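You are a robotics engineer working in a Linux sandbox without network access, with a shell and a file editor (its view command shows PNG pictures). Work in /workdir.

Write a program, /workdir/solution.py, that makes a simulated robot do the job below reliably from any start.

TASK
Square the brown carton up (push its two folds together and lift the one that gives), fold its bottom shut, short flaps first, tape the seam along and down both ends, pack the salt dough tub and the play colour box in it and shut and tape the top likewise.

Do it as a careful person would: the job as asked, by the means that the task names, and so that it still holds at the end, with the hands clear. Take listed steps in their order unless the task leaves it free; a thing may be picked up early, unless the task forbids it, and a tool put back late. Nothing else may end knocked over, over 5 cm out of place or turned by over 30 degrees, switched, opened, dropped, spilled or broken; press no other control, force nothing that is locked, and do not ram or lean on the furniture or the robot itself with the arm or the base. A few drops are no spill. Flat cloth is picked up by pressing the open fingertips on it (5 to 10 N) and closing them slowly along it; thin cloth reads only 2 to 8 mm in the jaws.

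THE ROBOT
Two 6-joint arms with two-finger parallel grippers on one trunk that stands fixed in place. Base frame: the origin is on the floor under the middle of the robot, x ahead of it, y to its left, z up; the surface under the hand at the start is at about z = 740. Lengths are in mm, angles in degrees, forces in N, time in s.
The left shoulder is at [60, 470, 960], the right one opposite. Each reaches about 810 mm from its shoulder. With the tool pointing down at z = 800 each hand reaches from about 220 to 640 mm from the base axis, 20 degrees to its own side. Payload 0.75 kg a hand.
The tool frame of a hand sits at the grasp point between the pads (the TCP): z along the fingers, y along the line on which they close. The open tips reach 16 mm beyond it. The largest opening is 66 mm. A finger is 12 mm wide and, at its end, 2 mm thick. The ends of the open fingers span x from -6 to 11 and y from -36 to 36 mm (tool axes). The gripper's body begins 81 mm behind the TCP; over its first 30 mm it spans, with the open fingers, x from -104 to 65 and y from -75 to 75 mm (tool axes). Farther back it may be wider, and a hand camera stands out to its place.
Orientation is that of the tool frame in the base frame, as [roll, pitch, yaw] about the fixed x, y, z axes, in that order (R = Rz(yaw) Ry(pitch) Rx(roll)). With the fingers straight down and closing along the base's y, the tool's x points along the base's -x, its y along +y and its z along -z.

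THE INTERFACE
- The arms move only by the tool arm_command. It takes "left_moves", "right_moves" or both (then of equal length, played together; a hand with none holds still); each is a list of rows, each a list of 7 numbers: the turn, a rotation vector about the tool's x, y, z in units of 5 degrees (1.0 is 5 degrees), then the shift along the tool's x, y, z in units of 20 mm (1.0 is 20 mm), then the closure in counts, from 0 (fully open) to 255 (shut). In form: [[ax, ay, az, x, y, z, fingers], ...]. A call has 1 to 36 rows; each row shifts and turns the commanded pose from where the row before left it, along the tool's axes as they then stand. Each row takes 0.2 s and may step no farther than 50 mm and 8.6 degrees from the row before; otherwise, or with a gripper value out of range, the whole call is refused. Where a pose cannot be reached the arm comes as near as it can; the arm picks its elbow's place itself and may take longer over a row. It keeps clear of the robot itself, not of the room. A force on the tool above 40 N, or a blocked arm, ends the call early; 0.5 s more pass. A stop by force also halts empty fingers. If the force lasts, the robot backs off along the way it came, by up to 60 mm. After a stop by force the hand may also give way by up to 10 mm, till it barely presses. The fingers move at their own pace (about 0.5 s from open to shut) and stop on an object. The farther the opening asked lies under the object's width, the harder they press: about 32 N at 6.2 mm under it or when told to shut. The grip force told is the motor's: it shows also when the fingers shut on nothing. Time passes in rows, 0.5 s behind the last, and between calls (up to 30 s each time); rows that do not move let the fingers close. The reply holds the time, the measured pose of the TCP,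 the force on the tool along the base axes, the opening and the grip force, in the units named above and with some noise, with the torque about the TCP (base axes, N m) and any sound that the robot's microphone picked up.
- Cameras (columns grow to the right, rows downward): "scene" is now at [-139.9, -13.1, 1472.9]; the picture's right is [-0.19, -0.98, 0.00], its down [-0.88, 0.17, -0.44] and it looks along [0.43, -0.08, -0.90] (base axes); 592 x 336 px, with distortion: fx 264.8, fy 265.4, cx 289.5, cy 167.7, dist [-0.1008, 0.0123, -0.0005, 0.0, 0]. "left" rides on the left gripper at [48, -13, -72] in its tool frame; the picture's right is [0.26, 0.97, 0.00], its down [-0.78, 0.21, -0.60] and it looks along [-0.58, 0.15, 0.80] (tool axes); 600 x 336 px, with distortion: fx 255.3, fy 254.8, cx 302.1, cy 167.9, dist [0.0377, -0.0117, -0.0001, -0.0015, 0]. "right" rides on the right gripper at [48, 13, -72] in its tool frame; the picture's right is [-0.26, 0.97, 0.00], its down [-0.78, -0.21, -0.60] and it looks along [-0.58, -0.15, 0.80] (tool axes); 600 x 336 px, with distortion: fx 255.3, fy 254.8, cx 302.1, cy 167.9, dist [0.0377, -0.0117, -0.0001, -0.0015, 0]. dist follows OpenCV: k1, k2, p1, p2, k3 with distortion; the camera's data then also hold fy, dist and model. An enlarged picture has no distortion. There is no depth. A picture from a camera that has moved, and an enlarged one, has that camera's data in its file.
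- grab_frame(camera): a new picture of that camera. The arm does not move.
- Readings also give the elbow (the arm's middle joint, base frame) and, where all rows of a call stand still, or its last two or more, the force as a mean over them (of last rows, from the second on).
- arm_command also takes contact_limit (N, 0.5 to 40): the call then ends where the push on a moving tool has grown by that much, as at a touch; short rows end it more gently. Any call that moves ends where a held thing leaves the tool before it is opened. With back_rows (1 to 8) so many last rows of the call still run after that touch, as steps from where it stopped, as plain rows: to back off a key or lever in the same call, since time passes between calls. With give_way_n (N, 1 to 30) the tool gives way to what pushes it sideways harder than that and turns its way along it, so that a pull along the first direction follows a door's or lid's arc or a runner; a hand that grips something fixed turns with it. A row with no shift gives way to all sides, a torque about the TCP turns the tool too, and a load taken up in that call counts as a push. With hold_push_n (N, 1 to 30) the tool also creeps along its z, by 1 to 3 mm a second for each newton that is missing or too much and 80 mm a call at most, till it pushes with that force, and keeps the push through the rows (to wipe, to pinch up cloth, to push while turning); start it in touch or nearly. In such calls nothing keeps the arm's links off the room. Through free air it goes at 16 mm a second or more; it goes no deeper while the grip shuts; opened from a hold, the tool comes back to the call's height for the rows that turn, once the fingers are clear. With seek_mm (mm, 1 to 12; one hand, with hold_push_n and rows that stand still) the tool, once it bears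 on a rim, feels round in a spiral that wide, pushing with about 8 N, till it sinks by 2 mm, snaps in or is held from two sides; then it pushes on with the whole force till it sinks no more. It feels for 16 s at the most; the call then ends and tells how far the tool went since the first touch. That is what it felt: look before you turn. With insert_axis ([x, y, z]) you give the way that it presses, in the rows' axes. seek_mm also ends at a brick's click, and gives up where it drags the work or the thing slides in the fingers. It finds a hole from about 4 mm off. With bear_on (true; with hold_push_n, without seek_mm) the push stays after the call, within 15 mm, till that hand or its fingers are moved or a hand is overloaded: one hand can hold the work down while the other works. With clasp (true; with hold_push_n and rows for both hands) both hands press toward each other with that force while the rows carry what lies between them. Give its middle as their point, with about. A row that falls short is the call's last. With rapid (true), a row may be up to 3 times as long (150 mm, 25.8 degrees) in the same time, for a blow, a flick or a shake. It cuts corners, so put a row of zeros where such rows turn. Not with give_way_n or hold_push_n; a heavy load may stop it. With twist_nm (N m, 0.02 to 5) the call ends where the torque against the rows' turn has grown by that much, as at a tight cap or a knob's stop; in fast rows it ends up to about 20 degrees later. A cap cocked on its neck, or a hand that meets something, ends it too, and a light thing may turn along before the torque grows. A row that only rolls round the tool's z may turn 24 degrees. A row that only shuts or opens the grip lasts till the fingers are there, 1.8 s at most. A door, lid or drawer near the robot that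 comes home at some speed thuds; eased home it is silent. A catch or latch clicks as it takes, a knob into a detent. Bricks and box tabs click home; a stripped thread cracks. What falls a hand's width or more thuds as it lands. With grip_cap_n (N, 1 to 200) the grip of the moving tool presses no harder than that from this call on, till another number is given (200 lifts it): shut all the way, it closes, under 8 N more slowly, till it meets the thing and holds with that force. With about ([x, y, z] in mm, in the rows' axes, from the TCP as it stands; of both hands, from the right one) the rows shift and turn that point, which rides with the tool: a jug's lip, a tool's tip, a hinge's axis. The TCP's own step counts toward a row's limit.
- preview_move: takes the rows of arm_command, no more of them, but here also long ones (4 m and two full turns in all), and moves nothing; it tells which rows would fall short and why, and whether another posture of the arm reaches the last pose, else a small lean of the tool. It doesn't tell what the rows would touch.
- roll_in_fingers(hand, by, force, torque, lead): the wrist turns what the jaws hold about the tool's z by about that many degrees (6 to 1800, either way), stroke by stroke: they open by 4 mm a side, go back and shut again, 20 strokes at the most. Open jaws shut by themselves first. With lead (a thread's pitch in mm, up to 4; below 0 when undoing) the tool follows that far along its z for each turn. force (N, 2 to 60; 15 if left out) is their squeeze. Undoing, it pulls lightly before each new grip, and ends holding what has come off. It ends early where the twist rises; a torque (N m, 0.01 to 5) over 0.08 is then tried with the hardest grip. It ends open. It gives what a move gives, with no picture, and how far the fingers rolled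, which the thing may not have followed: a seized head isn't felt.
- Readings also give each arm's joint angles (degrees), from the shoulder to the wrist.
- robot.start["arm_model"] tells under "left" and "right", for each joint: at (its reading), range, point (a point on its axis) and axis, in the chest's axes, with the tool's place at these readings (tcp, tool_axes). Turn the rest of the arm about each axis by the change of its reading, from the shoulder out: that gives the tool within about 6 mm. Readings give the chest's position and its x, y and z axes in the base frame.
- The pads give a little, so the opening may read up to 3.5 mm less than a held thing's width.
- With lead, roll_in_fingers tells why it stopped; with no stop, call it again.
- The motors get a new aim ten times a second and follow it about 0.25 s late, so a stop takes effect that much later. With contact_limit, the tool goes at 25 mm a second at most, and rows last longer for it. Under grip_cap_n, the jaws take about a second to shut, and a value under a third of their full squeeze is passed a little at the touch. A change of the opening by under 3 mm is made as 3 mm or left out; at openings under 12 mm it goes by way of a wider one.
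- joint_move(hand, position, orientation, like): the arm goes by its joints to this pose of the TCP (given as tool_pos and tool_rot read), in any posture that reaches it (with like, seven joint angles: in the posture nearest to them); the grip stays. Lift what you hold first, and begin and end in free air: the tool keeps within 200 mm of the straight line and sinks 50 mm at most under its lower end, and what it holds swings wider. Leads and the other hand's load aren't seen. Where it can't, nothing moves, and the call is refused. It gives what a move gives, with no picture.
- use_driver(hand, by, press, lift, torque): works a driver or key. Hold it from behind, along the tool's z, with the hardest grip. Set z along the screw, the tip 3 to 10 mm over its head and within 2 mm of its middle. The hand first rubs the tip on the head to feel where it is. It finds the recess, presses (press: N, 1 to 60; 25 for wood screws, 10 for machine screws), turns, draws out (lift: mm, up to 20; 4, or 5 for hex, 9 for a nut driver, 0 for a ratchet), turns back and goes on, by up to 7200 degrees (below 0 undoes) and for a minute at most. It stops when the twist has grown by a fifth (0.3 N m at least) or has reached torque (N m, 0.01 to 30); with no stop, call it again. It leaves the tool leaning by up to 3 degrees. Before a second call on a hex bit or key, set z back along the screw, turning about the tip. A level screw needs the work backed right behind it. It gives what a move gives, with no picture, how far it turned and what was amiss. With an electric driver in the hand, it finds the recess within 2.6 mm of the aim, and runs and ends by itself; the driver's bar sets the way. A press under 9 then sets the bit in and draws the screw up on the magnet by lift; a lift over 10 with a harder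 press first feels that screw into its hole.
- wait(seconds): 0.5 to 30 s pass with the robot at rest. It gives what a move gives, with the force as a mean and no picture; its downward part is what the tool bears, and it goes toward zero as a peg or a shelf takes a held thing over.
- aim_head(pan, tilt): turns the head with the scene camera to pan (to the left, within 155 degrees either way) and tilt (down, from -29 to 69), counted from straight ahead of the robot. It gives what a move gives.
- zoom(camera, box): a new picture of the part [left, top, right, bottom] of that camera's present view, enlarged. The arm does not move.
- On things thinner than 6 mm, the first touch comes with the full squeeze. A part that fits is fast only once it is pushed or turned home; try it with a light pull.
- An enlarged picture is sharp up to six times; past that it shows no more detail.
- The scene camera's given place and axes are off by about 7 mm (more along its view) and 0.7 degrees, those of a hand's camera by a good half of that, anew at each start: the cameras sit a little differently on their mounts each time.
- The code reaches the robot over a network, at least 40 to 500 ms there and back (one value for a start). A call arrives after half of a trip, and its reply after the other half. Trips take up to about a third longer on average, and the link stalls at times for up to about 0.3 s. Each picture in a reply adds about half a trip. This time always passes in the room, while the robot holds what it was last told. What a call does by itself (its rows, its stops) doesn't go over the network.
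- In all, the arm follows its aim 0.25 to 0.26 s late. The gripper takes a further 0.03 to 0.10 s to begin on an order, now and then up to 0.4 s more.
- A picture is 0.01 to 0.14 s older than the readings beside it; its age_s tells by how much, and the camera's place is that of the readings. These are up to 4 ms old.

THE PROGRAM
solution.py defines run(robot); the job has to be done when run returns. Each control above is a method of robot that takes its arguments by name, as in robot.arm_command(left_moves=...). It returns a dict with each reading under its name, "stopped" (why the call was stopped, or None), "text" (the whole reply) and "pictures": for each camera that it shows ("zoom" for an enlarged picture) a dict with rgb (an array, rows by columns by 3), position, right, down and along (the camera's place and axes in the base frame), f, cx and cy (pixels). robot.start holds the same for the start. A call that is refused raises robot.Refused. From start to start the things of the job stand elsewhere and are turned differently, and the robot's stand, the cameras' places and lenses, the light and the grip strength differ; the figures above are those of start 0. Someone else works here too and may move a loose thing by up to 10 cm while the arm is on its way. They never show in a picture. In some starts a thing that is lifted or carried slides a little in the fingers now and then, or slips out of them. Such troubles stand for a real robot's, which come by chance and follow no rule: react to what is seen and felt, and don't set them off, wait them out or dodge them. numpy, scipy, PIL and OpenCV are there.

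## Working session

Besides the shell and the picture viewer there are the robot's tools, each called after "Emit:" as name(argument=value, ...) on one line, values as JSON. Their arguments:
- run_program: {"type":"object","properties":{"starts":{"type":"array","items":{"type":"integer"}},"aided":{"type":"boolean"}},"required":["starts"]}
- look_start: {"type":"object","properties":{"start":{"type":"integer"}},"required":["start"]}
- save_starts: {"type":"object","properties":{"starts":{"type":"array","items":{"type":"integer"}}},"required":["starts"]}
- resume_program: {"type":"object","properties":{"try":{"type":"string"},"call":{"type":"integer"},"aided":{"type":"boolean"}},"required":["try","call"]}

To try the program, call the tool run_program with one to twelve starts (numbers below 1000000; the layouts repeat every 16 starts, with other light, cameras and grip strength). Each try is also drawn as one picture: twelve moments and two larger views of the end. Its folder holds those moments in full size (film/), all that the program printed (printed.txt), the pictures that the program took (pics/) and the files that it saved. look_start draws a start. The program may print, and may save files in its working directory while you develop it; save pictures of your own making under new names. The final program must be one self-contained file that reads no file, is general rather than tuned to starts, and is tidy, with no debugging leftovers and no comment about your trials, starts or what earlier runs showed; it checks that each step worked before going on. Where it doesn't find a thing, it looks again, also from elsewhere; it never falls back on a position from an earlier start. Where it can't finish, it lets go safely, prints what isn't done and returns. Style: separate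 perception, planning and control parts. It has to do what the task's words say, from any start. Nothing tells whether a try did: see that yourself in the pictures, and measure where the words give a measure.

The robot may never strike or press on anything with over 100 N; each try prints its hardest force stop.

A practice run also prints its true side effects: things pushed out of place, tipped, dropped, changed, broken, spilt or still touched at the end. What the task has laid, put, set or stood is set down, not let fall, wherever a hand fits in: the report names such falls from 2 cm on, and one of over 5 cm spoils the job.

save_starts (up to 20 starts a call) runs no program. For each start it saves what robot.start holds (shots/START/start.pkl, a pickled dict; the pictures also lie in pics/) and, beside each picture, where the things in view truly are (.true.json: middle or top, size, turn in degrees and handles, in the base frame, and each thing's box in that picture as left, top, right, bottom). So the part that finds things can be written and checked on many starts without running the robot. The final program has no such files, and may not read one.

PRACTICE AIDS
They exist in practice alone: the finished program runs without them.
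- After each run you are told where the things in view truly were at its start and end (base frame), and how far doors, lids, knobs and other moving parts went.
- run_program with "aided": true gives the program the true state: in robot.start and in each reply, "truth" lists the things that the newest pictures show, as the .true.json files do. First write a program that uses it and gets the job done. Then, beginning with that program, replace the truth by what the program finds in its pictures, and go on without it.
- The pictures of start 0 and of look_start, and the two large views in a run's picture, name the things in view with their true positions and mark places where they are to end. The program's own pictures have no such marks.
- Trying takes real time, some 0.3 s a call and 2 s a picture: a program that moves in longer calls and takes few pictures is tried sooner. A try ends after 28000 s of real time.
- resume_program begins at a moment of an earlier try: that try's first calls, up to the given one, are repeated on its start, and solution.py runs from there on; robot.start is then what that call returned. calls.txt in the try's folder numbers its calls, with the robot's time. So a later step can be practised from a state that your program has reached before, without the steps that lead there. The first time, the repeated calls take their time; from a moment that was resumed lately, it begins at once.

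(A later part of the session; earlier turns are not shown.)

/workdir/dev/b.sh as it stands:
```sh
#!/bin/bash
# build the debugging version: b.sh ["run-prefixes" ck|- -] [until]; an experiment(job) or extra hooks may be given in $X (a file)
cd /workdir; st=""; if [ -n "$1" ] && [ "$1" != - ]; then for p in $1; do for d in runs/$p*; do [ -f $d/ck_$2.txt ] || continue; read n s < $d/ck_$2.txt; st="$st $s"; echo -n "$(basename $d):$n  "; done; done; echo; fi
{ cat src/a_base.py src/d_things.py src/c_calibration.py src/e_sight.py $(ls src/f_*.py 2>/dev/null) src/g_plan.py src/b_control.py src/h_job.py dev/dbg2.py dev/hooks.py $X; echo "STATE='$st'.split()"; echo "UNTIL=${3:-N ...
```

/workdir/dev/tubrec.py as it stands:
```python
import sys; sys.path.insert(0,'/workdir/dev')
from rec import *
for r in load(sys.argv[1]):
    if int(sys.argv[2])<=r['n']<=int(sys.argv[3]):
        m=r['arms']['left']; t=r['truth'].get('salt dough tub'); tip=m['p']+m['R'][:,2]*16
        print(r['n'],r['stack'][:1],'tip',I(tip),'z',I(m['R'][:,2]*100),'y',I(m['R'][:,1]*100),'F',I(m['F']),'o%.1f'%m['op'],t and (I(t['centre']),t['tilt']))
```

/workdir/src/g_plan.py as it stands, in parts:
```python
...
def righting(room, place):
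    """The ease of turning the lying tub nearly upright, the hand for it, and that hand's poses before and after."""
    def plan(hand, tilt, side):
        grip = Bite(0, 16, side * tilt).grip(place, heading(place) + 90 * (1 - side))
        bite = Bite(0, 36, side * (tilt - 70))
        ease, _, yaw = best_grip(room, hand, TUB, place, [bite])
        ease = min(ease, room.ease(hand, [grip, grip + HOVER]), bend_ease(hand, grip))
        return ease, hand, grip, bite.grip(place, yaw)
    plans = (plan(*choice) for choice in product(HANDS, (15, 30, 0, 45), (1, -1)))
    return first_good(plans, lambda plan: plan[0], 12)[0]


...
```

Emit:
resume_program(try="150_start254", call=405, aided=true)

```text
start 254: the program ran to its end; ended at 1017 s after 200 calls; force stops 0; side effects: none; picture: runs/158_start254/film.png
truly, at the start (base frame, mm): salt dough tub middle [338.0, 45.0, 771.0], turned -177.0 degrees; brown carton inside top [455.0, -120.0, 813.0], turned -139.0 degrees; play colour box middle [340.0, 219.0, 765.0], turned -21.0 degrees; brown carton back bottom flap middle [321.0, -180.0, 751.0], turned to 0.0 degrees (shut 90.0, open 0.0); brown carton back wall middle [376.0, -244.0, 751.0], turned to 178.0 degrees (shut 90.0, open 0.0); brown carton front bottom flap middle [427.0, -89.0, 742.0], turned to 0.0 degrees (shut 90.0, open 0.0); brown carton left bottom flap middle [453.0, -72.0, 748.0], turned to 0.0 degrees (shut 90.0, open 0.0); brown carton back top flap middle [431.0, -307.0, 751.0], turned to 0.0 degrees (shut 90.0, open 0.0); brown carton left wall middle [505.0, -133.0, 748.0], turned to 2.0 degrees (shut 90.0, open 0.0); brown carton front top flap middle [537.0, -216.0, 742.0], turned to 0.0 degrees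 (shut 90.0, open 0.0); brown carton left top flap middle [557.0, -193.0, 748.0], turned to 0.0 degrees (shut 90.0, open 0.0); noodle die middle [328.0, 350.0, 747.0], turned 90.0 degrees; pin cap middle [423.0, 350.0, 749.0], turned 90.0 degrees; red tape gun middle [469.0, -436.0, 769.0], turned -1.0 degrees
truly, at the end (base frame, mm): brown carton middle [420.0, 32.0, 790.0], turned -92.0 degrees; salt dough tub middle [366.0, 91.0, 779.0], turned -111.0 degrees; play colour box middle [310.0, 218.0, 765.0], turned -91.0 degrees; brown carton left top flap middle [352.0, 135.0, 870.0], turned to -0.7 degrees (shut 90.0, open 0.0); noodle die middle [328.0, 350.0, 747.0], turned 90.0 degrees; pin cap middle [423.0, 350.0, 749.0], turned 90.0 degrees; star die middle [338.0, 440.0, 747.0], turned 90.0 degrees; lever knob middle [433.0, 440.0, 757.0], turned 90.0 degrees; red tape gun middle [471.0, -435.0, 769.0], turned -3.0 degrees; brown carton left wall middle [352.0, 134.0, 790.0], turned to 87.8 degrees (shut 90.0, open 0.0); press piston middle [528.0, 345.0, 777.0], turned 90.0 degrees; press barrel middle [538.0, 435.0, 775.0], turned 90.0 degrees; brown carton back top flap middle [277.0, 33.0, 874.0], turned to 1.3 degrees (shut 90.0, open 0.0); brown carton front top flap middle [420.0, 32.0, 874.0], turned to -0.3 degrees (shut 90.0, open 0.0); brown carton left bottom flap middle [352.0, 99.0, 745.0], turned to 89.8 degrees (shut 90.0, open 0.0); brown carton right top flap middle [344.0, -69.0, 870.0], turned to -0.0 degrees (shut 90.0, open 0.0)
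truly, parts that move: brown carton back bottom flap turns from 90 (shut) to 0 (open) degrees: 0 at the start, -10.2 to 90.4 on the way, 90 at the end; brown carton back wall turns from 90 (shut) to 0 (open) degrees: 178 at the start, 45 to 178 on the way, 92.2 at the end; brown carton front bottom flap turns from 90 (shut) to 0 (open) degrees: 0 at the start, -1.3 to 90.4 on the way, 90.1 at the end; brown carton left bottom flap turns from 90 (shut) to 0 (open) degrees: 0 at the start, -1.1 to 98.1 on the way, 89.8 at the end; brown carton back top flap turns from 90 (shut) to 0 (open) degrees: 0 at the start, -1.5 to 4.1 on the way, 1.3 at the end; brown carton left wall turns from 90 (shut) to 0 (open) degrees: 2 at the start, 2 to 135 on the way, 87.8 at the end; brown carton front top flap turns from 90 (shut) to 0 (open) degrees: 0 at the start, -1.4 to 4.5 on the way, -0.3 at the end; brown carton left top flap turns from 90 (shut) to 0 (open) degrees: 0 at the start, -0.7 to 0 on the way, -0.7 at the end
```

```bash
cd /workdir && for d in runs/157_* runs/158_*; do echo $d; cut -c1-200 $d/log.txt | grep -v "fit carton\|see tub\|'up') True true .* tilt 0"; done
```

```text
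runs/157_start264
before true [341. 256. 771.] tilt 0 yaw 125
== laid [345.7 235.9 767. ] -108
   381 ftub (array([346., 236., 767.]), -105) True true [340. 238. 767.] tilt 87 yaw -24
   382 ftub (array([346., 236., 767.]), -106) True true [340. 238. 767.] tilt 87 yaw -24
   righting 25 left 15
   394 stand_tub true [327. 215. 771.] tilt 0 yaw 98
before true [327. 215. 771.] tilt 0 yaw 98
   ! 408 set_down:1694 left hand out of reach, approached as far as the arm can: row 10 (row 10: the arm would meet the robot's body; short by 10.0 mm an the left wrist leant on something, up to 5 N
   ! 409 set_down:1695 left hand out of reach, approached as far as the arm can: row 2 (row 2: the arm would meet the robot's body; short by 4.0 mm and 0 the left wrist leant on something, up to 8 N
   ! 410 let_go:1689 the left wrist leant on something, up to 8 N
== laid [331.  230.7 767. ] -161
   415 ftub (array([341., 232., 767.]), -162) True true [335. 235. 767.] tilt 87 yaw 113
   416 ftub (array([341., 232., 767.]), -161) True true [335. 235. 767.] tilt 87 yaw 113
   righting 25 left 15
   430 stand_tub true [324. 211. 771.] tilt 0 yaw 20
before true [324. 211. 771.] tilt 0 yaw 20
== laid [357.8 156.3 767. ] -84
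   450 ftub (array([363., 157., 767.]), -78) True true [355. 158. 767.] tilt 87 yaw -170
   451 ftub (array([362., 156., 767.]), -80) True true [355. 158. 767.] tilt 87 yaw -170
   righting 18 left 30
   464 stand_tub true [334. 149. 771.] tilt 0 yaw -15
before true [341. 251. 771.] tilt 0 yaw -15
== laid [337.3 199.2 767. ] -111
   502 ftub (array([339., 199., 767.]), -108) True true [333. 202. 767.] tilt 87 yaw 162
   503 ftub (array([339., 199., 767.]), -108) True true [333. 202. 767.] tilt 87 yaw 162
   righting 25 left 15
   515 stand_tub true [318. 187. 771.] tilt 0 yaw -18
   535 BACK OFF ('check_hold:1685', ('the salt dough tub is not in the hand',))
   T back [370  37 790  88]  t90
   542 inside False (array([166.8, -34.9, -19. ]), 0)
   565 inside True (array([ 55.1, -15.8, -11. ]), 0)
DONE 925.1
runs/158_start254
before true [389. 293. 771.] tilt 0 yaw 163
== laid [422.  283.2 767. ] 79
   428 ftub (array([423., 279., 767.]), 77) True true [425. 278. 767.] tilt 87 yaw 163
   429 ftub (array([423., 278., 767.]), 76) True true [425. 278. 767.] tilt 87 yaw 163
   righting 8 left 15
   ! 436 stand_tub:1706 stopped in row 6 (left hand): the held thing left the tool; the commanded pose is now the measured one
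   436 BACK OFF ('stand_tub:1706', ('stopped in row 6 (left hand): the held thing left the tool; the commanded pose is now the
   T back [ 334 -128  790   91]  t90
   444 ftub (array([409., 286., 767.]), 75) True true [410. 285. 767.] tilt 87 yaw -5
   445 ftub (array([408., 286., 767.]), 77) True true [410. 285. 767.] tilt 87 yaw -5
   righting 12 left 15
   460 stand_tub true [414. 263. 771.] tilt 0 yaw 68
before true [414. 263. 771.] tilt 0 yaw 68
== laid [401.4 202.8 767. ] -88
   482 ftub (array([400., 200., 767.]), -83) True true [401. 201. 767.] tilt 87 yaw -173
   483 ftub (array([400., 200., 767.]), -84) True true [401. 201. 767.] tilt 87 yaw -173
   righting 16 left 15
   497 stand_tub true [413. 208. 771.] tilt 0 yaw -150
before true [413. 208. 771.] tilt 0 yaw -150
== laid [389.9 237.1 767. ] -31
   518 ftub (array([387., 232., 767.]), -30) True true [388. 234. 767.] tilt 87 yaw -114
   519 ftub (array([388., 232., 767.]), -32) True true [388. 234. 767.] tilt 87 yaw -114
   righting 22 left 30
   534 stand_tub true [402. 247. 771.] tilt 0 yaw -154
before true [402. 247. 771.] tilt 0 yaw -154
== laid [446.8 228.1 767. ] 68
   556 ftub (array([447., 227., 767.]), 66) False true [449. 227. 767.] tilt 87 yaw 159
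   557 ftub (array([447., 228., 767.]), 65) True true [449. 227. 767.] tilt 87 yaw 159
   righting 19 left 30
   571 stand_tub true [441. 201. 771.] tilt 0 yaw 173
   605 inside True (array([ 57.1, -15.7, -11. ]), 0)
DONE 1015.7
```

```bash
cd /workdir && python3 dev/tubrec.py 157_start264 516 556; grep -n "see tub" runs/157_start264/log.txt | tail -8; python3 dev/tubrec.py 158_start254 430 437
```

```text
516 ['attempt:1723'] tip 330,342,991 z 1,0,-100 y 0,100,0 F -2,3,-1 o65.9 ('318,187,771', 0)
517 ['attempt:1723'] tip 330,342,991 z 1,0,-100 y 0,100,0 F -2,3,-1 o65.9 ('318,187,771', 0)
518 ['find:1629'] tip 330,342,991 z 1,0,-100 y 0,100,0 F -2,3,-1 o65.9 ('318,187,771', 0)
519 ['find:1629'] tip 330,342,991 z 1,0,-100 y 0,100,0 F -2,3,-1 o65.9 ('318,187,771', 0)
520 ['find:1629'] tip 330,342,991 z 1,0,-100 y 0,100,0 F -2,3,-1 o65.9 ('318,187,771', 0)
521 ['see_carton:2362'] tip 330,342,991 z 1,0,-100 y 0,100,0 F -2,3,-1 o65.9 ('318,187,771', 0)
522 ['drag:1926'] tip 347,-2,941 z 0,0,-100 y -1,100,0 F -9,16,-4 o65.9 ('318,187,771', 0)
523 ['drag:1927'] tip 347,-3,876 z 0,0,-100 y -1,100,0 F 1,-3,3 o65.9 ('318,187,771', 0)
524 ['drag:1930'] tip 347,-3,872 z -1,0,-100 y -2,100,0 F 5,-8,4 o2.3 ('318,187,771', 0)
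525 ['drag:1934'] tip 374,132,878 z 0,0,-100 y 0,100,0 F 8,-9,-2 o2.3 ('318,187,771', 0)
526 ['let_go:1689'] tip 374,132,878 z 0,0,-100 y 0,100,0 F 6,-8,-3 o40.3 ('318,187,771', 0)
527 ['leave_flap:1939'] tip 375,132,957 z 0,0,-100 y 1,100,0 F -1,-1,-5 o40.3 ('318,187,771', 0)
528 ['rest:1646'] tip 375,132,957 z 0,0,-100 y 0,100,0 F 1,0,-4 o40.3 ('318,187,771', 0)
529 ['rest:1647'] tip 328,340,990 z 0,0,-100 y 0,100,0 F 7,-5,2 o40.3 ('318,187,771', 0)
530 ['see_carton:2362'] tip 328,340,990 z 0,0,-100 y 0,100,0 F 7,-5,2 o40.3 ('318,187,771', 0)
531 ['pick:1661'] tip 321,215,858 z 5,-33,-94 y 99,17,-1 F 2,0,4 o65.9 ('318,187,771', 0)
532 ['pick:1662'] tip 321,215,858 z 5,-33,-94 y 99,17,-1 F 2,0,4 o65.9 ('318,187,771', 0)
533 ['seize:1672'] tip 326,185,828 z 6,-34,-94 y 99,17,0 F 2,0,4 o65.9 ('373,196,771', 0)
534 ['seize:1674'] tip 326,185,784 z 6,-33,-94 y 98,18,0 F 2,-1,4 o65.9 ('411,202,771', 0)
535 ['seize:1677'] tip 324,185,782 z 6,-33,-94 y 99,17,0 F 0,-1,2 o0.0 ('411,202,771', 0)
536 ['persist:1558'] tip 324,185,782 z 6,-33,-94 y 99,17,0 F 0,-1,2 o0.0 ('411,202,771', 0)
537 ['let_go:1689'] tip 324,185,782 z 6,-33,-94 y 99,17,0 F 1,0,3 o14.1 ('411,202,771', 0)
538 ['back_off:1584'] tip 324,195,811 z 6,-34,-94 y 98,17,0 F 6,-5,-4 o14.1 ('411,202,771', 0)
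539 ['rest:1646'] tip 326,194,931 z 6,-34,-94 y 99,17,0 F 0,-1,-6 o14.1 ('411,202,771', 0)
540 ['rest:1647'] tip 331,341,991 z 0,0,-100 y 0,100,0 F 0,0,-5 o14.1 ('411,202,771', 0)
541 ['see_carton:2362'] tip 331,341,991 z 0,0,-100 y 0,100,0 F 0,0,-5 o14.1 ('411,202,771', 0)
542 ['attempt:2421'] tip 331,341,991 z 0,0,-100 y 0,100,0 F 0,0,-5 o14.1 ('411,202,771', 0)
543 ['attempt:1723'] tip 331,341,991 z 0,0,-100 y 0,100,0 F 0,0,-5 o14.1 ('411,202,771', 0)
544 ['attempt:1723'] tip 331,341,991 z 0,0,-100 y 0,100,0 F 0,0,-5 o14.1 ('411,202,771', 0)
545 ['find:1629'] tip 331,341,991 z 0,0,-100 y 0,100,0 F 0,0,-5 o14.1 ('411,202,771', 0)
546 ['pick:1661'] tip 435,223,859 z -17,-30,-94 y 86,-50,0 F -10,3,2 o65.9 ('411,202,771', 0)
547 ['pick:1662'] tip 435,223,859 z -17,-30,-94 y 86,-50,0 F -10,3,2 o65.9 ('411,202,771', 0)
548 ['seize:1672'] tip 417,198,829 z -17,-30,-94 y 87,-50,0 F 2,-1,2 o65.9 ('411,202,771', 0)
549 ['seize:1674'] tip 418,198,784 z -17,-30,-94 y 87,-50,0 F 2,0,3 o65.9 ('411,202,771', 0)
550 ['seize:1677'] tip 417,198,783 z -17,-30,-94 y 86,-50,0 F 3,1,4 o52.9 ('410,202,772', 0)
551 ['stow:2405'] tip 418,196,968 z -18,-29,-94 y 86,-51,-1 F 0,0,-7 o52.9 ('412,201,956', 0)
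552 ['see_carton:2362'] tip 418,196,968 z -18,-29,-94 y 86,-51,-1 F 0,0,-7 o52.9 ('412,201,956', 0)
553 ['stow:2408'] tip 401,79,981 z 26,34,-90 y -25,93,28 F -8,16,-6 o52.9 ('391,84,970', 17)
554 ['stow:2409'] tip 400,78,870 z 25,34,-91 y -26,93,28 F 1,-2,1 o52.9 ('390,83,859', 16)
555 ['stow:2410'] tip 401,80,869 z 26,35,-90 y -26,92,28 F 6,-9,-5 o52.9 ('391,85,858', 17)
556 ['stow:2410'] tip 400,79,874 z 26,34,-90 y -26,93,27 F 7,-12,-4 o52.9 ('390,84,863', 16)
47:   484 see tub S [350.2 249.5   0. ]  err [ 9.2 -1.5  0. ]
48:   485 see tub S [349.8 249.    0. ]  err [ 8.8 -2.   0. ]
50:   487 see tub H [349.  252.2   0. ]  err [8.  1.2 0. ]
59:   518 see tub S [495.7 120.7   0. ] NO err [177.7 -66.3  -0. ]
60:   520 see tub S [326.8 185.8   0. ]  err [ 8.8 -1.2 -0. ]
63:   532 see tub H [326.2 184.1   0. ]  err [ 8.2 -2.9 -0. ]
70:   545 see tub S [420.1 199.8   0. ]  err [ 9.1 -2.2 -0. ]
71:   547 see tub H [418.1 197.9   0. ]  err [ 7.1 -4.1 -0. ]
430 ['stand_tub:1704'] tip 425,278,884 z -5,-26,-97 y -97,24,-1 F -7,2,0 o65.7 ('425,278,767', 87)
431 ['seize:1672'] tip 422,279,800 z -6,-25,-97 y -97,24,0 F 1,-1,4 o65.7 ('425,278,767', 87)
432 ['seize:1674'] tip 421,279,756 z -6,-25,-97 y -97,24,0 F 1,-2,3 o65.7 ('425,278,767', 87)
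433 ['seize:1675'] tip 424,278,757 z -6,-25,-97 y -97,24,0 F -5,4,3 o65.7 ('425,278,767', 87)
434 ['seize:1675'] tip 424,277,755 z -6,-25,-97 y -97,23,0 F 6,-3,-4 o65.7 ('425,278,767', 87)
435 ['seize:1677'] tip 423,279,755 z -6,-25,-97 y -97,23,0 F 6,-2,0 o51.5 ('423,279,766', 87)
436 ['stand_tub:1706'] tip 425,279,829 z -6,-25,-97 y -97,23,0 F -1,1,-1 o16.8 ('410,285,767', 87)
437 ['persist:1558'] tip 425,279,829 z -6,-25,-97 y -97,23,0 F -1,1,-1 o16.8 ('410,285,767', 87)
```

```bash
cd /workdir && sed -i 's/product(HANDS, (15, 30, 0, 45), (1, -1))/product(HANDS, (15, 30, 45), (1, -1))/' src/g_plan.py && X="dev/x_full.py" dev/b.sh - - && cp -r src bak/src_159 && sed -i 's/|inside\\|Trace/|inside\\|stand_tub\\|CRASH\\|Trace/' dev/sum.sh && cat dev/sum.sh
```

```text
#!/bin/bash
# one line of events a try
cd /workdir; for d in runs/$1_*; do echo -n "$(basename $d | cut -c10-): "; grep -h "BACK OFF\|lay_tape\|taped\|lift_fold\|DONE\|FAIL\|topple\|fetch_gun\|inside\|stand_tub\|CRASH\|Trace\|Error" $d/log.txt | cut -c1-130 | awk '{$1=$1};1' | sed -E 's/taped //; s/lay_tape ([A-Za-z]*).*/LT \1/; s/inside ([A-Za-z]*).*/in \1/; s/lift_fold/LF/; s/^[0-9]+ (seam|near|far|in) /\1 /' | tr '\n' ';' | cut -c1-1100; echo; done
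```

Emit:
run_program(starts=[400,401,402,403,404,405,406,407,408,409,410,411], aided=true)

```text
start 400: the program ran to its end; ended at 1080 s after 646 calls; force stops 0; side effects: none; picture: runs/159_start400/film.png
truly, at the start (base frame, mm): brown carton middle [472.0, -96.0, 742.0], turned -92.0 degrees; salt dough tub middle [300.0, 73.0, 771.0], turned 142.0 degrees; brown carton inside top [430.0, -94.0, 813.0], turned -92.0 degrees; play colour box middle [466.0, 128.0, 765.0], turned -179.0 degrees; brown carton back bottom flap middle [384.0, -233.0, 751.0], turned to 0.0 degrees (shut 90.0, open 0.0); brown carton front bottom flap middle [388.0, -93.0, 742.0], turned to 0.0 degrees (shut 90.0, open 0.0); brown carton left bottom flap middle [393.0, -63.0, 748.0], turned to 0.0 degrees (shut 90.0, open 0.0); brown carton back wall middle [468.0, -235.0, 751.0], turned to 178.0 degrees (shut 90.0, open 0.0); brown carton left wall middle [473.0, -66.0, 748.0], turned to 2.0 degrees (shut 90.0, open 0.0); brown carton back top flap middle [551.0, -238.0, 751.0], turned to 0.0 degrees (shut 90.0, open 0.0); brown carton front top flap middle [555.0, -98.0, 742.0], turned to 0.0 degrees (shut 90.0, open 0.0); brown carton left top flap middle [552.0, -68.0, 748.0], turned to 0.0 degrees (shut 90.0, open 0.0); pin cap middle [423.0, 350.0, 749.0], turned 90.0 degrees; noodle die middle [328.0, 350.0, 747.0], turned 90.0 degrees; press piston middle [528.0, 345.0, 777.0], turned 90.0 degrees; red tape gun middle [436.0, -430.0, 769.0], turned 5.0 degrees
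truly, at the end (base frame, mm): brown carton middle [404.0, -62.0, 790.0], turned -48.0 degrees; noodle die middle [328.0, 350.0, 747.0], turned 90.0 degrees; red tape gun middle [438.0, -424.0, 769.0], turned 12.0 degrees; pin cap middle [423.0, 350.0, 749.0], turned 90.0 degrees; star die middle [338.0, 440.0, 747.0], turned 90.0 degrees; lever knob middle [433.0, 440.0, 757.0], turned 90.0 degrees; brown carton right top flap middle [397.0, -162.0, 834.0], turned to 90.0 degrees (shut 90.0, open 0.0); press piston middle [528.0, 345.0, 777.0], turned 90.0 degrees; brown carton back top flap middle [328.0, -139.0, 838.0], turned to 90.2 degrees (shut 90.0, open 0.0); brown carton right wall middle [422.0, -188.0, 790.0], turned to 87.6 degrees (shut 90.0, open 0.0); brown carton back wall middle [302.0, -163.0, 790.0], turned to 92.4 degrees (shut 90.0, open 0.0); press barrel middle [538.0, 435.0, 775.0], turned 90.0 degrees; brown carton front top flap middle [378.0, -86.0, 838.0], turned to 90.3 degrees (shut 90.0, open 0.0); press stand middle [485.0, 565.0, 837.0], turned -90.0 degrees; brown carton left top flap middle [309.0, -63.0, 834.0], turned to 90.0 degrees (shut 90.0, open 0.0); brown carton left wall middle [284.0, -37.0, 790.0], turned to 87.6 degrees (shut 90.0, open 0.0)
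truly, parts that move: brown carton back bottom flap turns from 90 (shut) to 0 (open) degrees: 0 at the start, -11.1 to 90.3 on the way, 90 at the end; brown carton front bottom flap turns from 90 (shut) to 0 (open) degrees: 0 at the start, -1.6 to 90.4 on the way, 90 at the end; brown carton left bottom flap turns from 90 (shut) to 0 (open) degrees: 0 at the start, -1.1 to 100.2 on the way, 89.7 at the end; brown carton back wall turns from 90 (shut) to 0 (open) degrees: 178 at the start, 45 to 178 on the way, 92.4 at the end; brown carton left wall turns from 90 (shut) to 0 (open) degrees: 2 at the start, 2 to 135 on the way, 87.6 at the end; brown carton back top flap turns from 90 (shut) to 0 (open) degrees: 0 at the start, -1.3 to 90.3 on the way, 90.2 at the end; brown carton front top flap turns from 90 (shut) to 0 (open) degrees: 0 at the start, -1.9 to 90.3 on the way, 90.3 at the end; brown carton left top flap turns from 90 (shut) to 0 (open) degrees: 0 at the start, -0.7 to 92 on the way, 90 at the end

start 401: the program ran to its end; ended at 1232 s after 624 calls; force stops 0; side effects: none; picture: runs/159_start401/film.png
truly, at the start (base frame, mm): brown carton middle [351.0, -128.0, 742.0], turned -100.0 degrees; salt dough tub middle [336.0, 49.0, 771.0], turned 167.0 degrees; brown carton inside top [309.0, -121.0, 813.0], turned -100.0 degrees; play colour box middle [486.0, 142.0, 765.0], turned 160.0 degrees; brown carton back top flap middle [409.0, -281.0, 751.0], turned to 0.0 degrees (shut 90.0, open 0.0); brown carton back wall middle [326.0, -266.0, 751.0], turned to 178.0 degrees (shut 90.0, open 0.0); brown carton back bottom flap middle [244.0, -251.0, 751.0], turned to 0.0 degrees (shut 90.0, open 0.0); brown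 carton front top flap middle [433.0, -143.0, 742.0], turned to 0.0 degrees (shut 90.0, open 0.0); red tape gun middle [416.0, -473.0, 769.0], turned 14.0 degrees; brown carton left top flap middle [435.0, -113.0, 748.0], turned to 0.0 degrees (shut 90.0, open 0.0); carton leaflet middle [599.0, -149.0, 873.0], turned -92.0 degrees; brown carton left wall middle [356.0, -99.0, 748.0], turned to 2.0 degrees (shut 90.0, open 0.0); brown carton front bottom flap middle [268.0, -114.0, 742.0], turned to 0.0 degrees (shut 90.0, open 0.0); brown carton left bottom flap middle [277.0, -85.0, 748.0], turned to 0.0 degrees (shut 90.0, open 0.0); noodle die middle [278.0, 300.0, 747.0], turned 90.0 degrees; pin cap middle [373.0, 300.0, 749.0], turned 90.0 degrees
truly, at the end (base frame, mm): brown carton middle [378.0, -66.0, 790.0], turned -47.0 degrees; lever knob middle [383.0, 390.0, 757.0], turned 90.0 degrees; pin cap middle [373.0, 300.0, 749.0], turned 90.0 degrees; red tape gun middle [421.0, -467.0, 769.0], turned 13.0 degrees; star die middle [288.0, 390.0, 747.0], turned 90.0 degrees; noodle die middle [278.0, 300.0, 747.0], turned 90.0 degrees; press piston middle [478.0, 295.0, 777.0], turned 90.0 degrees; press barrel middle [488.0, 385.0, 775.0], turned 90.0 degrees; brown carton right top flap middle [372.0, -167.0, 834.0], turned to 90.1 degrees (shut 90.0, open 0.0); brown carton right wall middle [398.0, -192.0, 790.0], turned to 87.7 degrees (shut 90.0, open 0.0); brown carton back top flap middle [303.0, -145.0, 838.0], turned to 90.1 degrees (shut 90.0, open 0.0); press stand middle [436.0, 515.0, 837.0], turned -90.0 degrees; brown carton back wall middle [277.0, -169.0, 790.0], turned to 92.3 degrees (shut 90.0, open 0.0); brown carton front top flap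 middle [352.0, -91.0, 838.0], turned to 90.3 degrees (shut 90.0, open 0.0); brown carton left top flap middle [283.0, -69.0, 834.0], turned to 90.0 degrees (shut 90.0, open 0.0); pivot pin middle [393.0, 645.0, 780.0], turned 90.0 degrees
truly, parts that move: brown carton back top flap turns from 90 (shut) to 0 (open) degrees: 0 at the start, -0.9 to 90.4 on the way, 90.1 at the end; brown carton back wall turns from 90 (shut) to 0 (open) degrees: 178 at the start, 45 to 178 on the way, 92.3 at the end; brown carton back bottom flap turns from 90 (shut) to 0 (open) degrees: 0 at the start, -11.1 to 90.4 on the way, 90 at the end; brown carton front top flap turns from 90 (shut) to 0 (open) degrees: 0 at the start, -2 to 90.4 on the way, 90.3 at the end; brown carton left top flap turns from 90 (shut) to 0 (open) degrees: 0 at the start, -0.6 to 92 on the way, 90 at the end; brown carton left wall turns from 90 (shut) to 0 (open) degrees: 2 at the start, 2 to 135 on the way, 87.7 at the end; brown carton front bottom flap turns from 90 (shut) to 0 (open) degrees: 0 at the start, -0.6 to 90.5 on the way, 90 at the end; brown carton left bottom flap turns from 90 (shut) to 0 (open) degrees: 0 at the start, -0.6 to 102.2 on the way, 89.7 at the end

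start 402: the program ran to its end; ended at 1055 s after 617 calls; force stops 0; side effects: none; picture: runs/159_start402/film.png
truly, at the start (base frame, mm): salt dough tub middle [374.0, 152.0, 771.0], turned -129.0 degrees; brown carton inside top [416.0, -64.0, 813.0], turned -106.0 degrees; play colour box middle [578.0, 174.0, 765.0], turned 20.0 degrees; catch dish middle [378.0, 740.0, 751.0], turned 90.0 degrees; pivot pin middle [493.0, 745.0, 780.0], turned 90.0 degrees; brown carton back bottom flap middle [336.0, -187.0, 751.0], turned to 0.0 degrees (shut 90.0, open 0.0); brown carton front bottom flap middle [376.0, -53.0, 742.0], turned to 0.0 degrees (shut 90.0, open 0.0); brown carton left bottom flap middle [388.0, -25.0, 748.0], turned to 0.0 degrees (shut 90.0, open 0.0); pin block middle [493.0, 745.0, 762.0], turned -90.0 degrees; brown carton back wall middle [417.0, -210.0, 751.0], turned to 178.0 degrees (shut 90.0, open 0.0); brown carton left wall middle [465.0, -47.0, 748.0], turned to 2.0 degrees (shut 90.0, open 0.0); press lever middle [506.0, 825.0, 756.0], turned -86.0 degrees; press stand middle [536.0, 615.0, 837.0], turned -90.0 degrees; brown carton back top flap middle [497.0, -234.0, 751.0], turned to 0.0 degrees (shut 90.0, open 0.0); star die middle [388.0, 490.0, 747.0], turned 90.0 degrees; brown carton front top flap middle [537.0, -99.0, 742.0], turned to 0.0 degrees (shut 90.0, open 0.0)
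truly, at the end (base frame, mm): brown carton middle [419.0, -70.0, 790.0], turned -48.0 degrees; noodle die middle [378.0, 400.0, 747.0], turned 90.0 degrees; pin cap middle [473.0, 400.0, 749.0], turned 90.0 degrees; star die middle [388.0, 490.0, 747.0], turned 90.0 degrees; brown carton right top flap middle [412.0, -171.0, 834.0], turned to 90.0 degrees (shut 90.0, open 0.0); brown carton back top flap middle [343.0, -147.0, 838.0], turned to 90.2 degrees (shut 90.0, open 0.0); brown carton back wall middle [317.0, -171.0, 790.0], turned to 92.5 degrees (shut 90.0, open 0.0); brown carton right wall middle [436.0, -196.0, 790.0], turned to 87.5 degrees (shut 90.0, open 0.0); lever knob middle [483.0, 490.0, 757.0], turned 90.0 degrees; red tape gun middle [533.0, -355.0, 769.0], turned 5.0 degrees; press piston middle [578.0, 395.0, 777.0], turned 90.0 degrees; brown carton front top flap middle [393.0, -94.0, 838.0], turned to 90.3 degrees (shut 90.0, open 0.0); press barrel middle [588.0, 485.0, 775.0], turned 90.0 degrees; brown carton left top flap middle [325.0, -71.0, 834.0], turned to 90.0 degrees (shut 90.0, open 0.0); brown carton left wall middle [300.0, -45.0, 790.0], turned to 87.5 degrees (shut 90.0, open 0.0); press stand middle [536.0, 615.0, 837.0], turned -90.0 degrees
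truly, parts that move: brown carton back bottom flap turns from 90 (shut) to 0 (open) degrees: 0 at the start, -9.5 to 90.4 on the way, 90 at the end; brown carton front bottom flap turns from 90 (shut) to 0 (open) degrees: 0 at the start, -2.6 to 90.4 on the way, 90 at the end; brown carton left bottom flap turns from 90 (shut) to 0 (open) degrees: 0 at the start, -0.7 to 97.2 on the way, 89.7 at the end; brown carton back wall turns from 90 (shut) to 0 (open) degrees: 178 at the start, 45 to 178 on the way, 92.5 at the end; brown carton left wall turns from 90 (shut) to 0 (open) degrees: 2 at the start, 2 to 135 on the way, 87.5 at the end; brown carton back top flap turns from 90 (shut) to 0 (open) degrees: 0 at the start, -1.9 to 90.4 on the way, 90.2 at the end; brown carton front top flap turns from 90 (shut) to 0 (open) degrees: 0 at the start, -1.4 to 90.3 on the way, 90.3 at the end; brown carton left top flap turns from 90 (shut) to 0 (open) degrees: 0 at the start, -0.4 to 97.2 on the way, 90 at the end

start 403: the program ran to its end; ended at 1266 s after 789 calls; force stops 1, the hardest at 40 N; side effects: none; picture: runs/159_start403/film.png
truly, at the start (base frame, mm): brown carton middle [466.0, -113.0, 742.0], turned -77.0 degrees; salt dough tub middle [433.0, 96.0, 771.0], turned 100.0 degrees; brown carton inside top [425.0, -122.0, 813.0], turned -77.0 degrees; play colour box middle [479.0, 200.0, 765.0], turned 19.0 degrees; brown carton front bottom flap middle [384.0, -132.0, 742.0], turned to 0.0 degrees (shut 90.0, open 0.0); brown carton left bottom flap middle [381.0, -102.0, 748.0], turned to 0.0 degrees (shut 90.0, open 0.0); brown carton back bottom flap middle [416.0, -268.0, 751.0], turned to 0.0 degrees (shut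 90.0, open 0.0); brown carton left wall middle [459.0, -83.0, 748.0], turned to 2.0 degrees (shut 90.0, open 0.0); brown carton back wall middle [498.0, -249.0, 751.0], turned to 178.0 degrees (shut 90.0, open 0.0); brown carton left top flap middle [537.0, -65.0, 748.0], turned to 0.0 degrees (shut 90.0, open 0.0); brown carton front top flap middle [547.0, -94.0, 742.0], turned to 0.0 degrees (shut 90.0, open 0.0); brown carton back top flap middle [579.0, -230.0, 751.0], turned to 0.0 degrees (shut 90.0, open 0.0); red tape gun middle [458.0, -443.0, 769.0], turned -3.0 degrees; noodle die middle [328.0, 350.0, 747.0], turned 90.0 degrees; carton leaflet middle [771.0, -88.0, 873.0], turned -93.0 degrees; pin cap middle [423.0, 350.0, 749.0], turned 90.0 degrees
truly, at the end (base frame, mm): brown carton middle [386.0, -60.0, 790.0], turned -47.0 degrees; noodle die middle [328.0, 350.0, 747.0], turned 90.0 degrees; pin cap middle [423.0, 350.0, 749.0], turned 90.0 degrees; star die middle [338.0, 440.0, 747.0], turned 90.0 degrees; red tape gun middle [456.0, -441.0, 769.0], turned -8.0 degrees; lever knob middle [433.0, 440.0, 757.0], turned 90.0 degrees; brown carton right top flap middle [380.0, -160.0, 834.0], turned to 90.2 degrees (shut 90.0, open 0.0); press piston middle [528.0, 345.0, 777.0], turned 90.0 degrees; brown carton back top flap middle [311.0, -137.0, 838.0], turned to 90.2 degrees (shut 90.0, open 0.0); brown carton right wall middle [405.0, -185.0, 790.0], turned to 87.8 degrees (shut 90.0, open 0.0); press barrel middle [538.0, 435.0, 775.0], turned 90.0 degrees; brown carton back wall middle [285.0, -161.0, 790.0], turned to 92.2 degrees (shut 90.0, open 0.0); brown carton front top flap middle [360.0, -84.0, 838.0], turned to 90.3 degrees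 (shut 90.0, open 0.0); press stand middle [486.0, 565.0, 837.0], turned -90.0 degrees; brown carton left top flap middle [291.0, -61.0, 834.0], turned to 90.0 degrees (shut 90.0, open 0.0); pivot pin middle [443.0, 695.0, 780.0], turned 90.0 degrees
truly, parts that move: brown carton front bottom flap turns from 90 (shut) to 0 (open) degrees: 0 at the start, -2 to 90.4 on the way, 90 at the end; brown carton left bottom flap turns from 90 (shut) to 0 (open) degrees: 0 at the start, -1.2 to 100.7 on the way, 89.7 at the end; brown carton back bottom flap turns from 90 (shut) to 0 (open) degrees: 0 at the start, -10.8 to 90.4 on the way, 90 at the end; brown carton left wall turns from 90 (shut) to 0 (open) degrees: 2 at the start, 2 to 135 on the way, 87.8 at the end; brown carton back wall turns from 90 (shut) to 0 (open) degrees: 178 at the start, 45 to 178 on the way, 92.2 at the end; brown carton left top flap turns from 90 (shut) to 0 (open) degrees: 0 at the start, -0.9 to 94.3 on the way, 90 at the end; brown carton front top flap turns from 90 (shut) to 0 (open) degrees: 0 at the start, -2.3 to 90.4 on the way, 90.3 at the end; brown carton back top flap turns from 90 (shut) to 0 (open) degrees: 0 at the start, -2.8 to 90.4 on the way, 90.2 at the end

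start 404: the program ran to its end; ended at 978 s after 615 calls; force stops 0; side effects: none; picture: runs/159_start404/film.png
truly, at the start (base frame, mm): brown carton middle [405.0, 51.0, 742.0], turned -97.0 degrees; salt dough tub middle [414.0, 315.0, 771.0], turned 116.0 degrees; brown carton inside top [363.0, 56.0, 813.0], turned -97.0 degrees; play colour box middle [372.0, 217.0, 765.0], turned -7.0 degrees; brown carton back bottom flap middle [304.0, -77.0, 751.0], turned to 0.0 degrees (shut 90.0, open 0.0); brown carton back wall middle [387.0, -88.0, 751.0], turned to 178.0 degrees (shut 90.0, open 0.0); brown carton front bottom flap middle [322.0, 61.0, 742.0], turned to 0.0 degrees (shut 90.0, open 0.0); brown carton left bottom flap middle [330.0, 91.0, 748.0], turned to 0.0 degrees (shut 90.0, open 0.0); brown carton left wall middle [409.0, 81.0, 748.0], turned to 2.0 degrees (shut 90.0, open 0.0); brown carton back top flap middle [471.0, -99.0, 751.0], turned to 0.0 degrees (shut 90.0, open 0.0); brown carton front top flap middle [488.0, 40.0, 742.0], turned to 0.0 degrees (shut 90.0, open 0.0); brown carton left top flap middle [488.0, 70.0, 748.0], turned to 0.0 degrees (shut 90.0, open 0.0); carton leaflet middle [625.0, -40.0, 873.0], turned -101.0 degrees; noodle die middle [278.0, 450.0, 747.0], turned 90.0 degrees; pin cap middle [373.0, 450.0, 749.0], turned 90.0 degrees; press piston middle [478.0, 445.0, 777.0], turned 90.0 degrees
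truly, at the end (base frame, mm): brown carton middle [401.0, -72.0, 790.0], turned -48.0 degrees; pin cap middle [373.0, 450.0, 749.0], turned 90.0 degrees; noodle die middle [278.0, 450.0, 747.0], turned 90.0 degrees; red tape gun middle [467.0, -371.0, 769.0], turned -1.0 degrees; press piston middle [478.0, 445.0, 777.0], turned 90.0 degrees; brown carton right top flap middle [392.0, -172.0, 834.0], turned to 90.1 degrees (shut 90.0, open 0.0); brown carton back top flap middle [324.0, -148.0, 838.0], turned to 90.0 degrees (shut 90.0, open 0.0); brown carton right wall middle [417.0, -198.0, 790.0], turned to 87.8 degrees (shut 90.0, open 0.0); brown carton back wall middle [297.0, -172.0, 790.0], turned to 92.2 degrees (shut 90.0, open 0.0); lever knob middle [383.0, 540.0, 757.0], turned 90.0 degrees; star die middle [288.0, 540.0, 747.0], turned 90.0 degrees; press barrel middle [488.0, 535.0, 775.0], turned 90.0 degrees; brown carton front top flap middle [375.0, -96.0, 838.0], turned to 90.3 degrees (shut 90.0, open 0.0); brown carton left top flap middle [306.0, -72.0, 834.0], turned to 90.0 degrees (shut 90.0, open 0.0); press stand middle [436.0, 665.0, 837.0], turned -90.0 degrees; dough press leaflet middle [697.0, 475.0, 873.0], turned -90.0 degrees
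truly, parts that move: brown carton back bottom flap turns from 90 (shut) to 0 (open) degrees: 0 at the start, -12 to 90.4 on the way, 90 at the end; brown carton back wall turns from 90 (shut) to 0 (open) degrees: 178 at the start, 45 to 178 on the way, 92.2 at the end; brown carton front bottom flap turns from 90 (shut) to 0 (open) degrees: 0 at the start, -0.6 to 90.4 on the way, 90 at the end; brown carton left bottom flap turns from 90 (shut) to 0 (open) degrees: 0 at the start, -0.6 to 101.9 on the way, 89.7 at the end; brown carton left wall turns from 90 (shut) to 0 (open) degrees: 2 at the start, 2 to 135 on the way, 87.8 at the end; brown carton back top flap turns from 90 (shut) to 0 (open) degrees: 0 at the start, -2.3 to 90.3 on the way, 90 at the end; brown carton front top flap turns from 90 (shut) to 0 (open) degrees: 0 at the start, -2.3 to 90.4 on the way, 90.3 at the end; brown carton left top flap turns from 90 (shut) to 0 (open) degrees: 0 at the start, -0.4 to 91 on the way, 90 at the end

start 405: the program ran to its end; ended at 1139 s after 672 calls; force stops 0; side effects: none; picture: runs/159_start405/film.png
truly, at the start (base frame, mm): salt dough tub middle [336.0, -3.0, 771.0], turned 124.0 degrees; brown carton inside top [464.0, -178.0, 813.0], turned -85.0 degrees; play colour box middle [523.0, 153.0, 765.0], turned -84.0 degrees; pivot pin middle [443.0, 645.0, 780.0], turned 90.0 degrees; pin block middle [443.0, 645.0, 762.0], turned -90.0 degrees; catch dish middle [328.0, 640.0, 751.0], turned 90.0 degrees; press lever middle [456.0, 725.0, 756.0], turned -86.0 degrees; brown carton back bottom flap middle [435.0, -322.0, 751.0], turned to 0.0 degrees (shut 90.0, open 0.0); press stand middle [486.0, 515.0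, 837.0], turned -90.0 degrees; brown carton back wall middle [519.0, -314.0, 751.0], turned to 178.0 degrees (shut 90.0, open 0.0); brown carton front bottom flap middle [422.0, -182.0, 742.0], turned to 0.0 degrees (shut 90.0, open 0.0); brown carton left bottom flap middle [423.0, -152.0, 748.0], turned to 0.0 degrees (shut 90.0, open 0.0); red tape gun middle [487.0, -513.0, 769.0], turned -3.0 degrees; brown carton back top flap middle [602.0, -306.0, 751.0], turned to 0.0 degrees (shut 90.0, open 0.0); brown carton left wall middle [503.0, -144.0, 748.0], turned to 2.0 degrees (shut 90.0, open 0.0); star die middle [338.0, 390.0, 747.0], turned 90.0 degrees
truly, at the end (base frame, mm): brown carton middle [395.0, -72.0, 790.0], turned -48.0 degrees; noodle die middle [328.0, 300.0, 747.0], turned 90.0 degrees; star die middle [338.0, 390.0, 747.0], turned 90.0 degrees; lever knob middle [433.0, 390.0, 757.0], turned 90.0 degrees; pin cap middle [423.0, 300.0, 749.0], turned 90.0 degrees; brown carton right top flap middle [387.0, -172.0, 834.0], turned to 90.0 degrees (shut 90.0, open 0.0); brown carton back top flap middle [319.0, -148.0, 838.0], turned to 90.2 degrees (shut 90.0, open 0.0); press piston middle [528.0, 295.0, 777.0], turned 90.0 degrees; brown carton right wall middle [412.0, -197.0, 790.0], turned to 87.8 degrees (shut 90.0, open 0.0); press barrel middle [538.0, 385.0, 775.0], turned 90.0 degrees; red tape gun middle [489.0, -509.0, 769.0], turned 4.0 degrees; brown carton back wall middle [292.0, -172.0, 790.0], turned to 92.2 degrees (shut 90.0, open 0.0); press stand middle [486.0, 515.0, 837.0], turned -90.0 degrees; brown carton front top flap middle [369.0, -96.0, 838.0], turned to 90.3 degrees (shut 90.0, open 0.0); brown carton left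 top flap middle [300.0, -72.0, 834.0], turned to 90.0 degrees (shut 90.0, open 0.0); pivot pin middle [443.0, 645.0, 780.0], turned 90.0 degrees
truly, parts that move: brown carton back bottom flap turns from 90 (shut) to 0 (open) degrees: 0 at the start, -10.8 to 90.3 on the way, 90 at the end; brown carton back wall turns from 90 (shut) to 0 (open) degrees: 178 at the start, 45 to 178 on the way, 92.2 at the end; brown carton front bottom flap turns from 90 (shut) to 0 (open) degrees: 0 at the start, -0.7 to 90.4 on the way, 90 at the end; brown carton left bottom flap turns from 90 (shut) to 0 (open) degrees: 0 at the start, -0.2 to 93.8 on the way, 89.7 at the end; brown carton back top flap turns from 90 (shut) to 0 (open) degrees: 0 at the start, -2.4 to 90.4 on the way, 90.2 at the end; brown carton left wall turns from 90 (shut) to 0 (open) degrees: 2 at the start, 2 to 135 on the way, 87.8 at the end; brown carton front top flap turns from 90 (shut) to 0 (open) degrees: 0 at the start, -1.9 to 90.3 on the way, 90.3 at the end; brown carton left top flap turns from 90 (shut) to 0 (open) degrees: 0 at the start, -0.3 to 93.8 on the way, 90 at the end

start 406: the program ran to its end; ended at 259 s after 167 calls; force stops 0; side effects: parcel dough is still touched; picture: runs/159_start406/film.png
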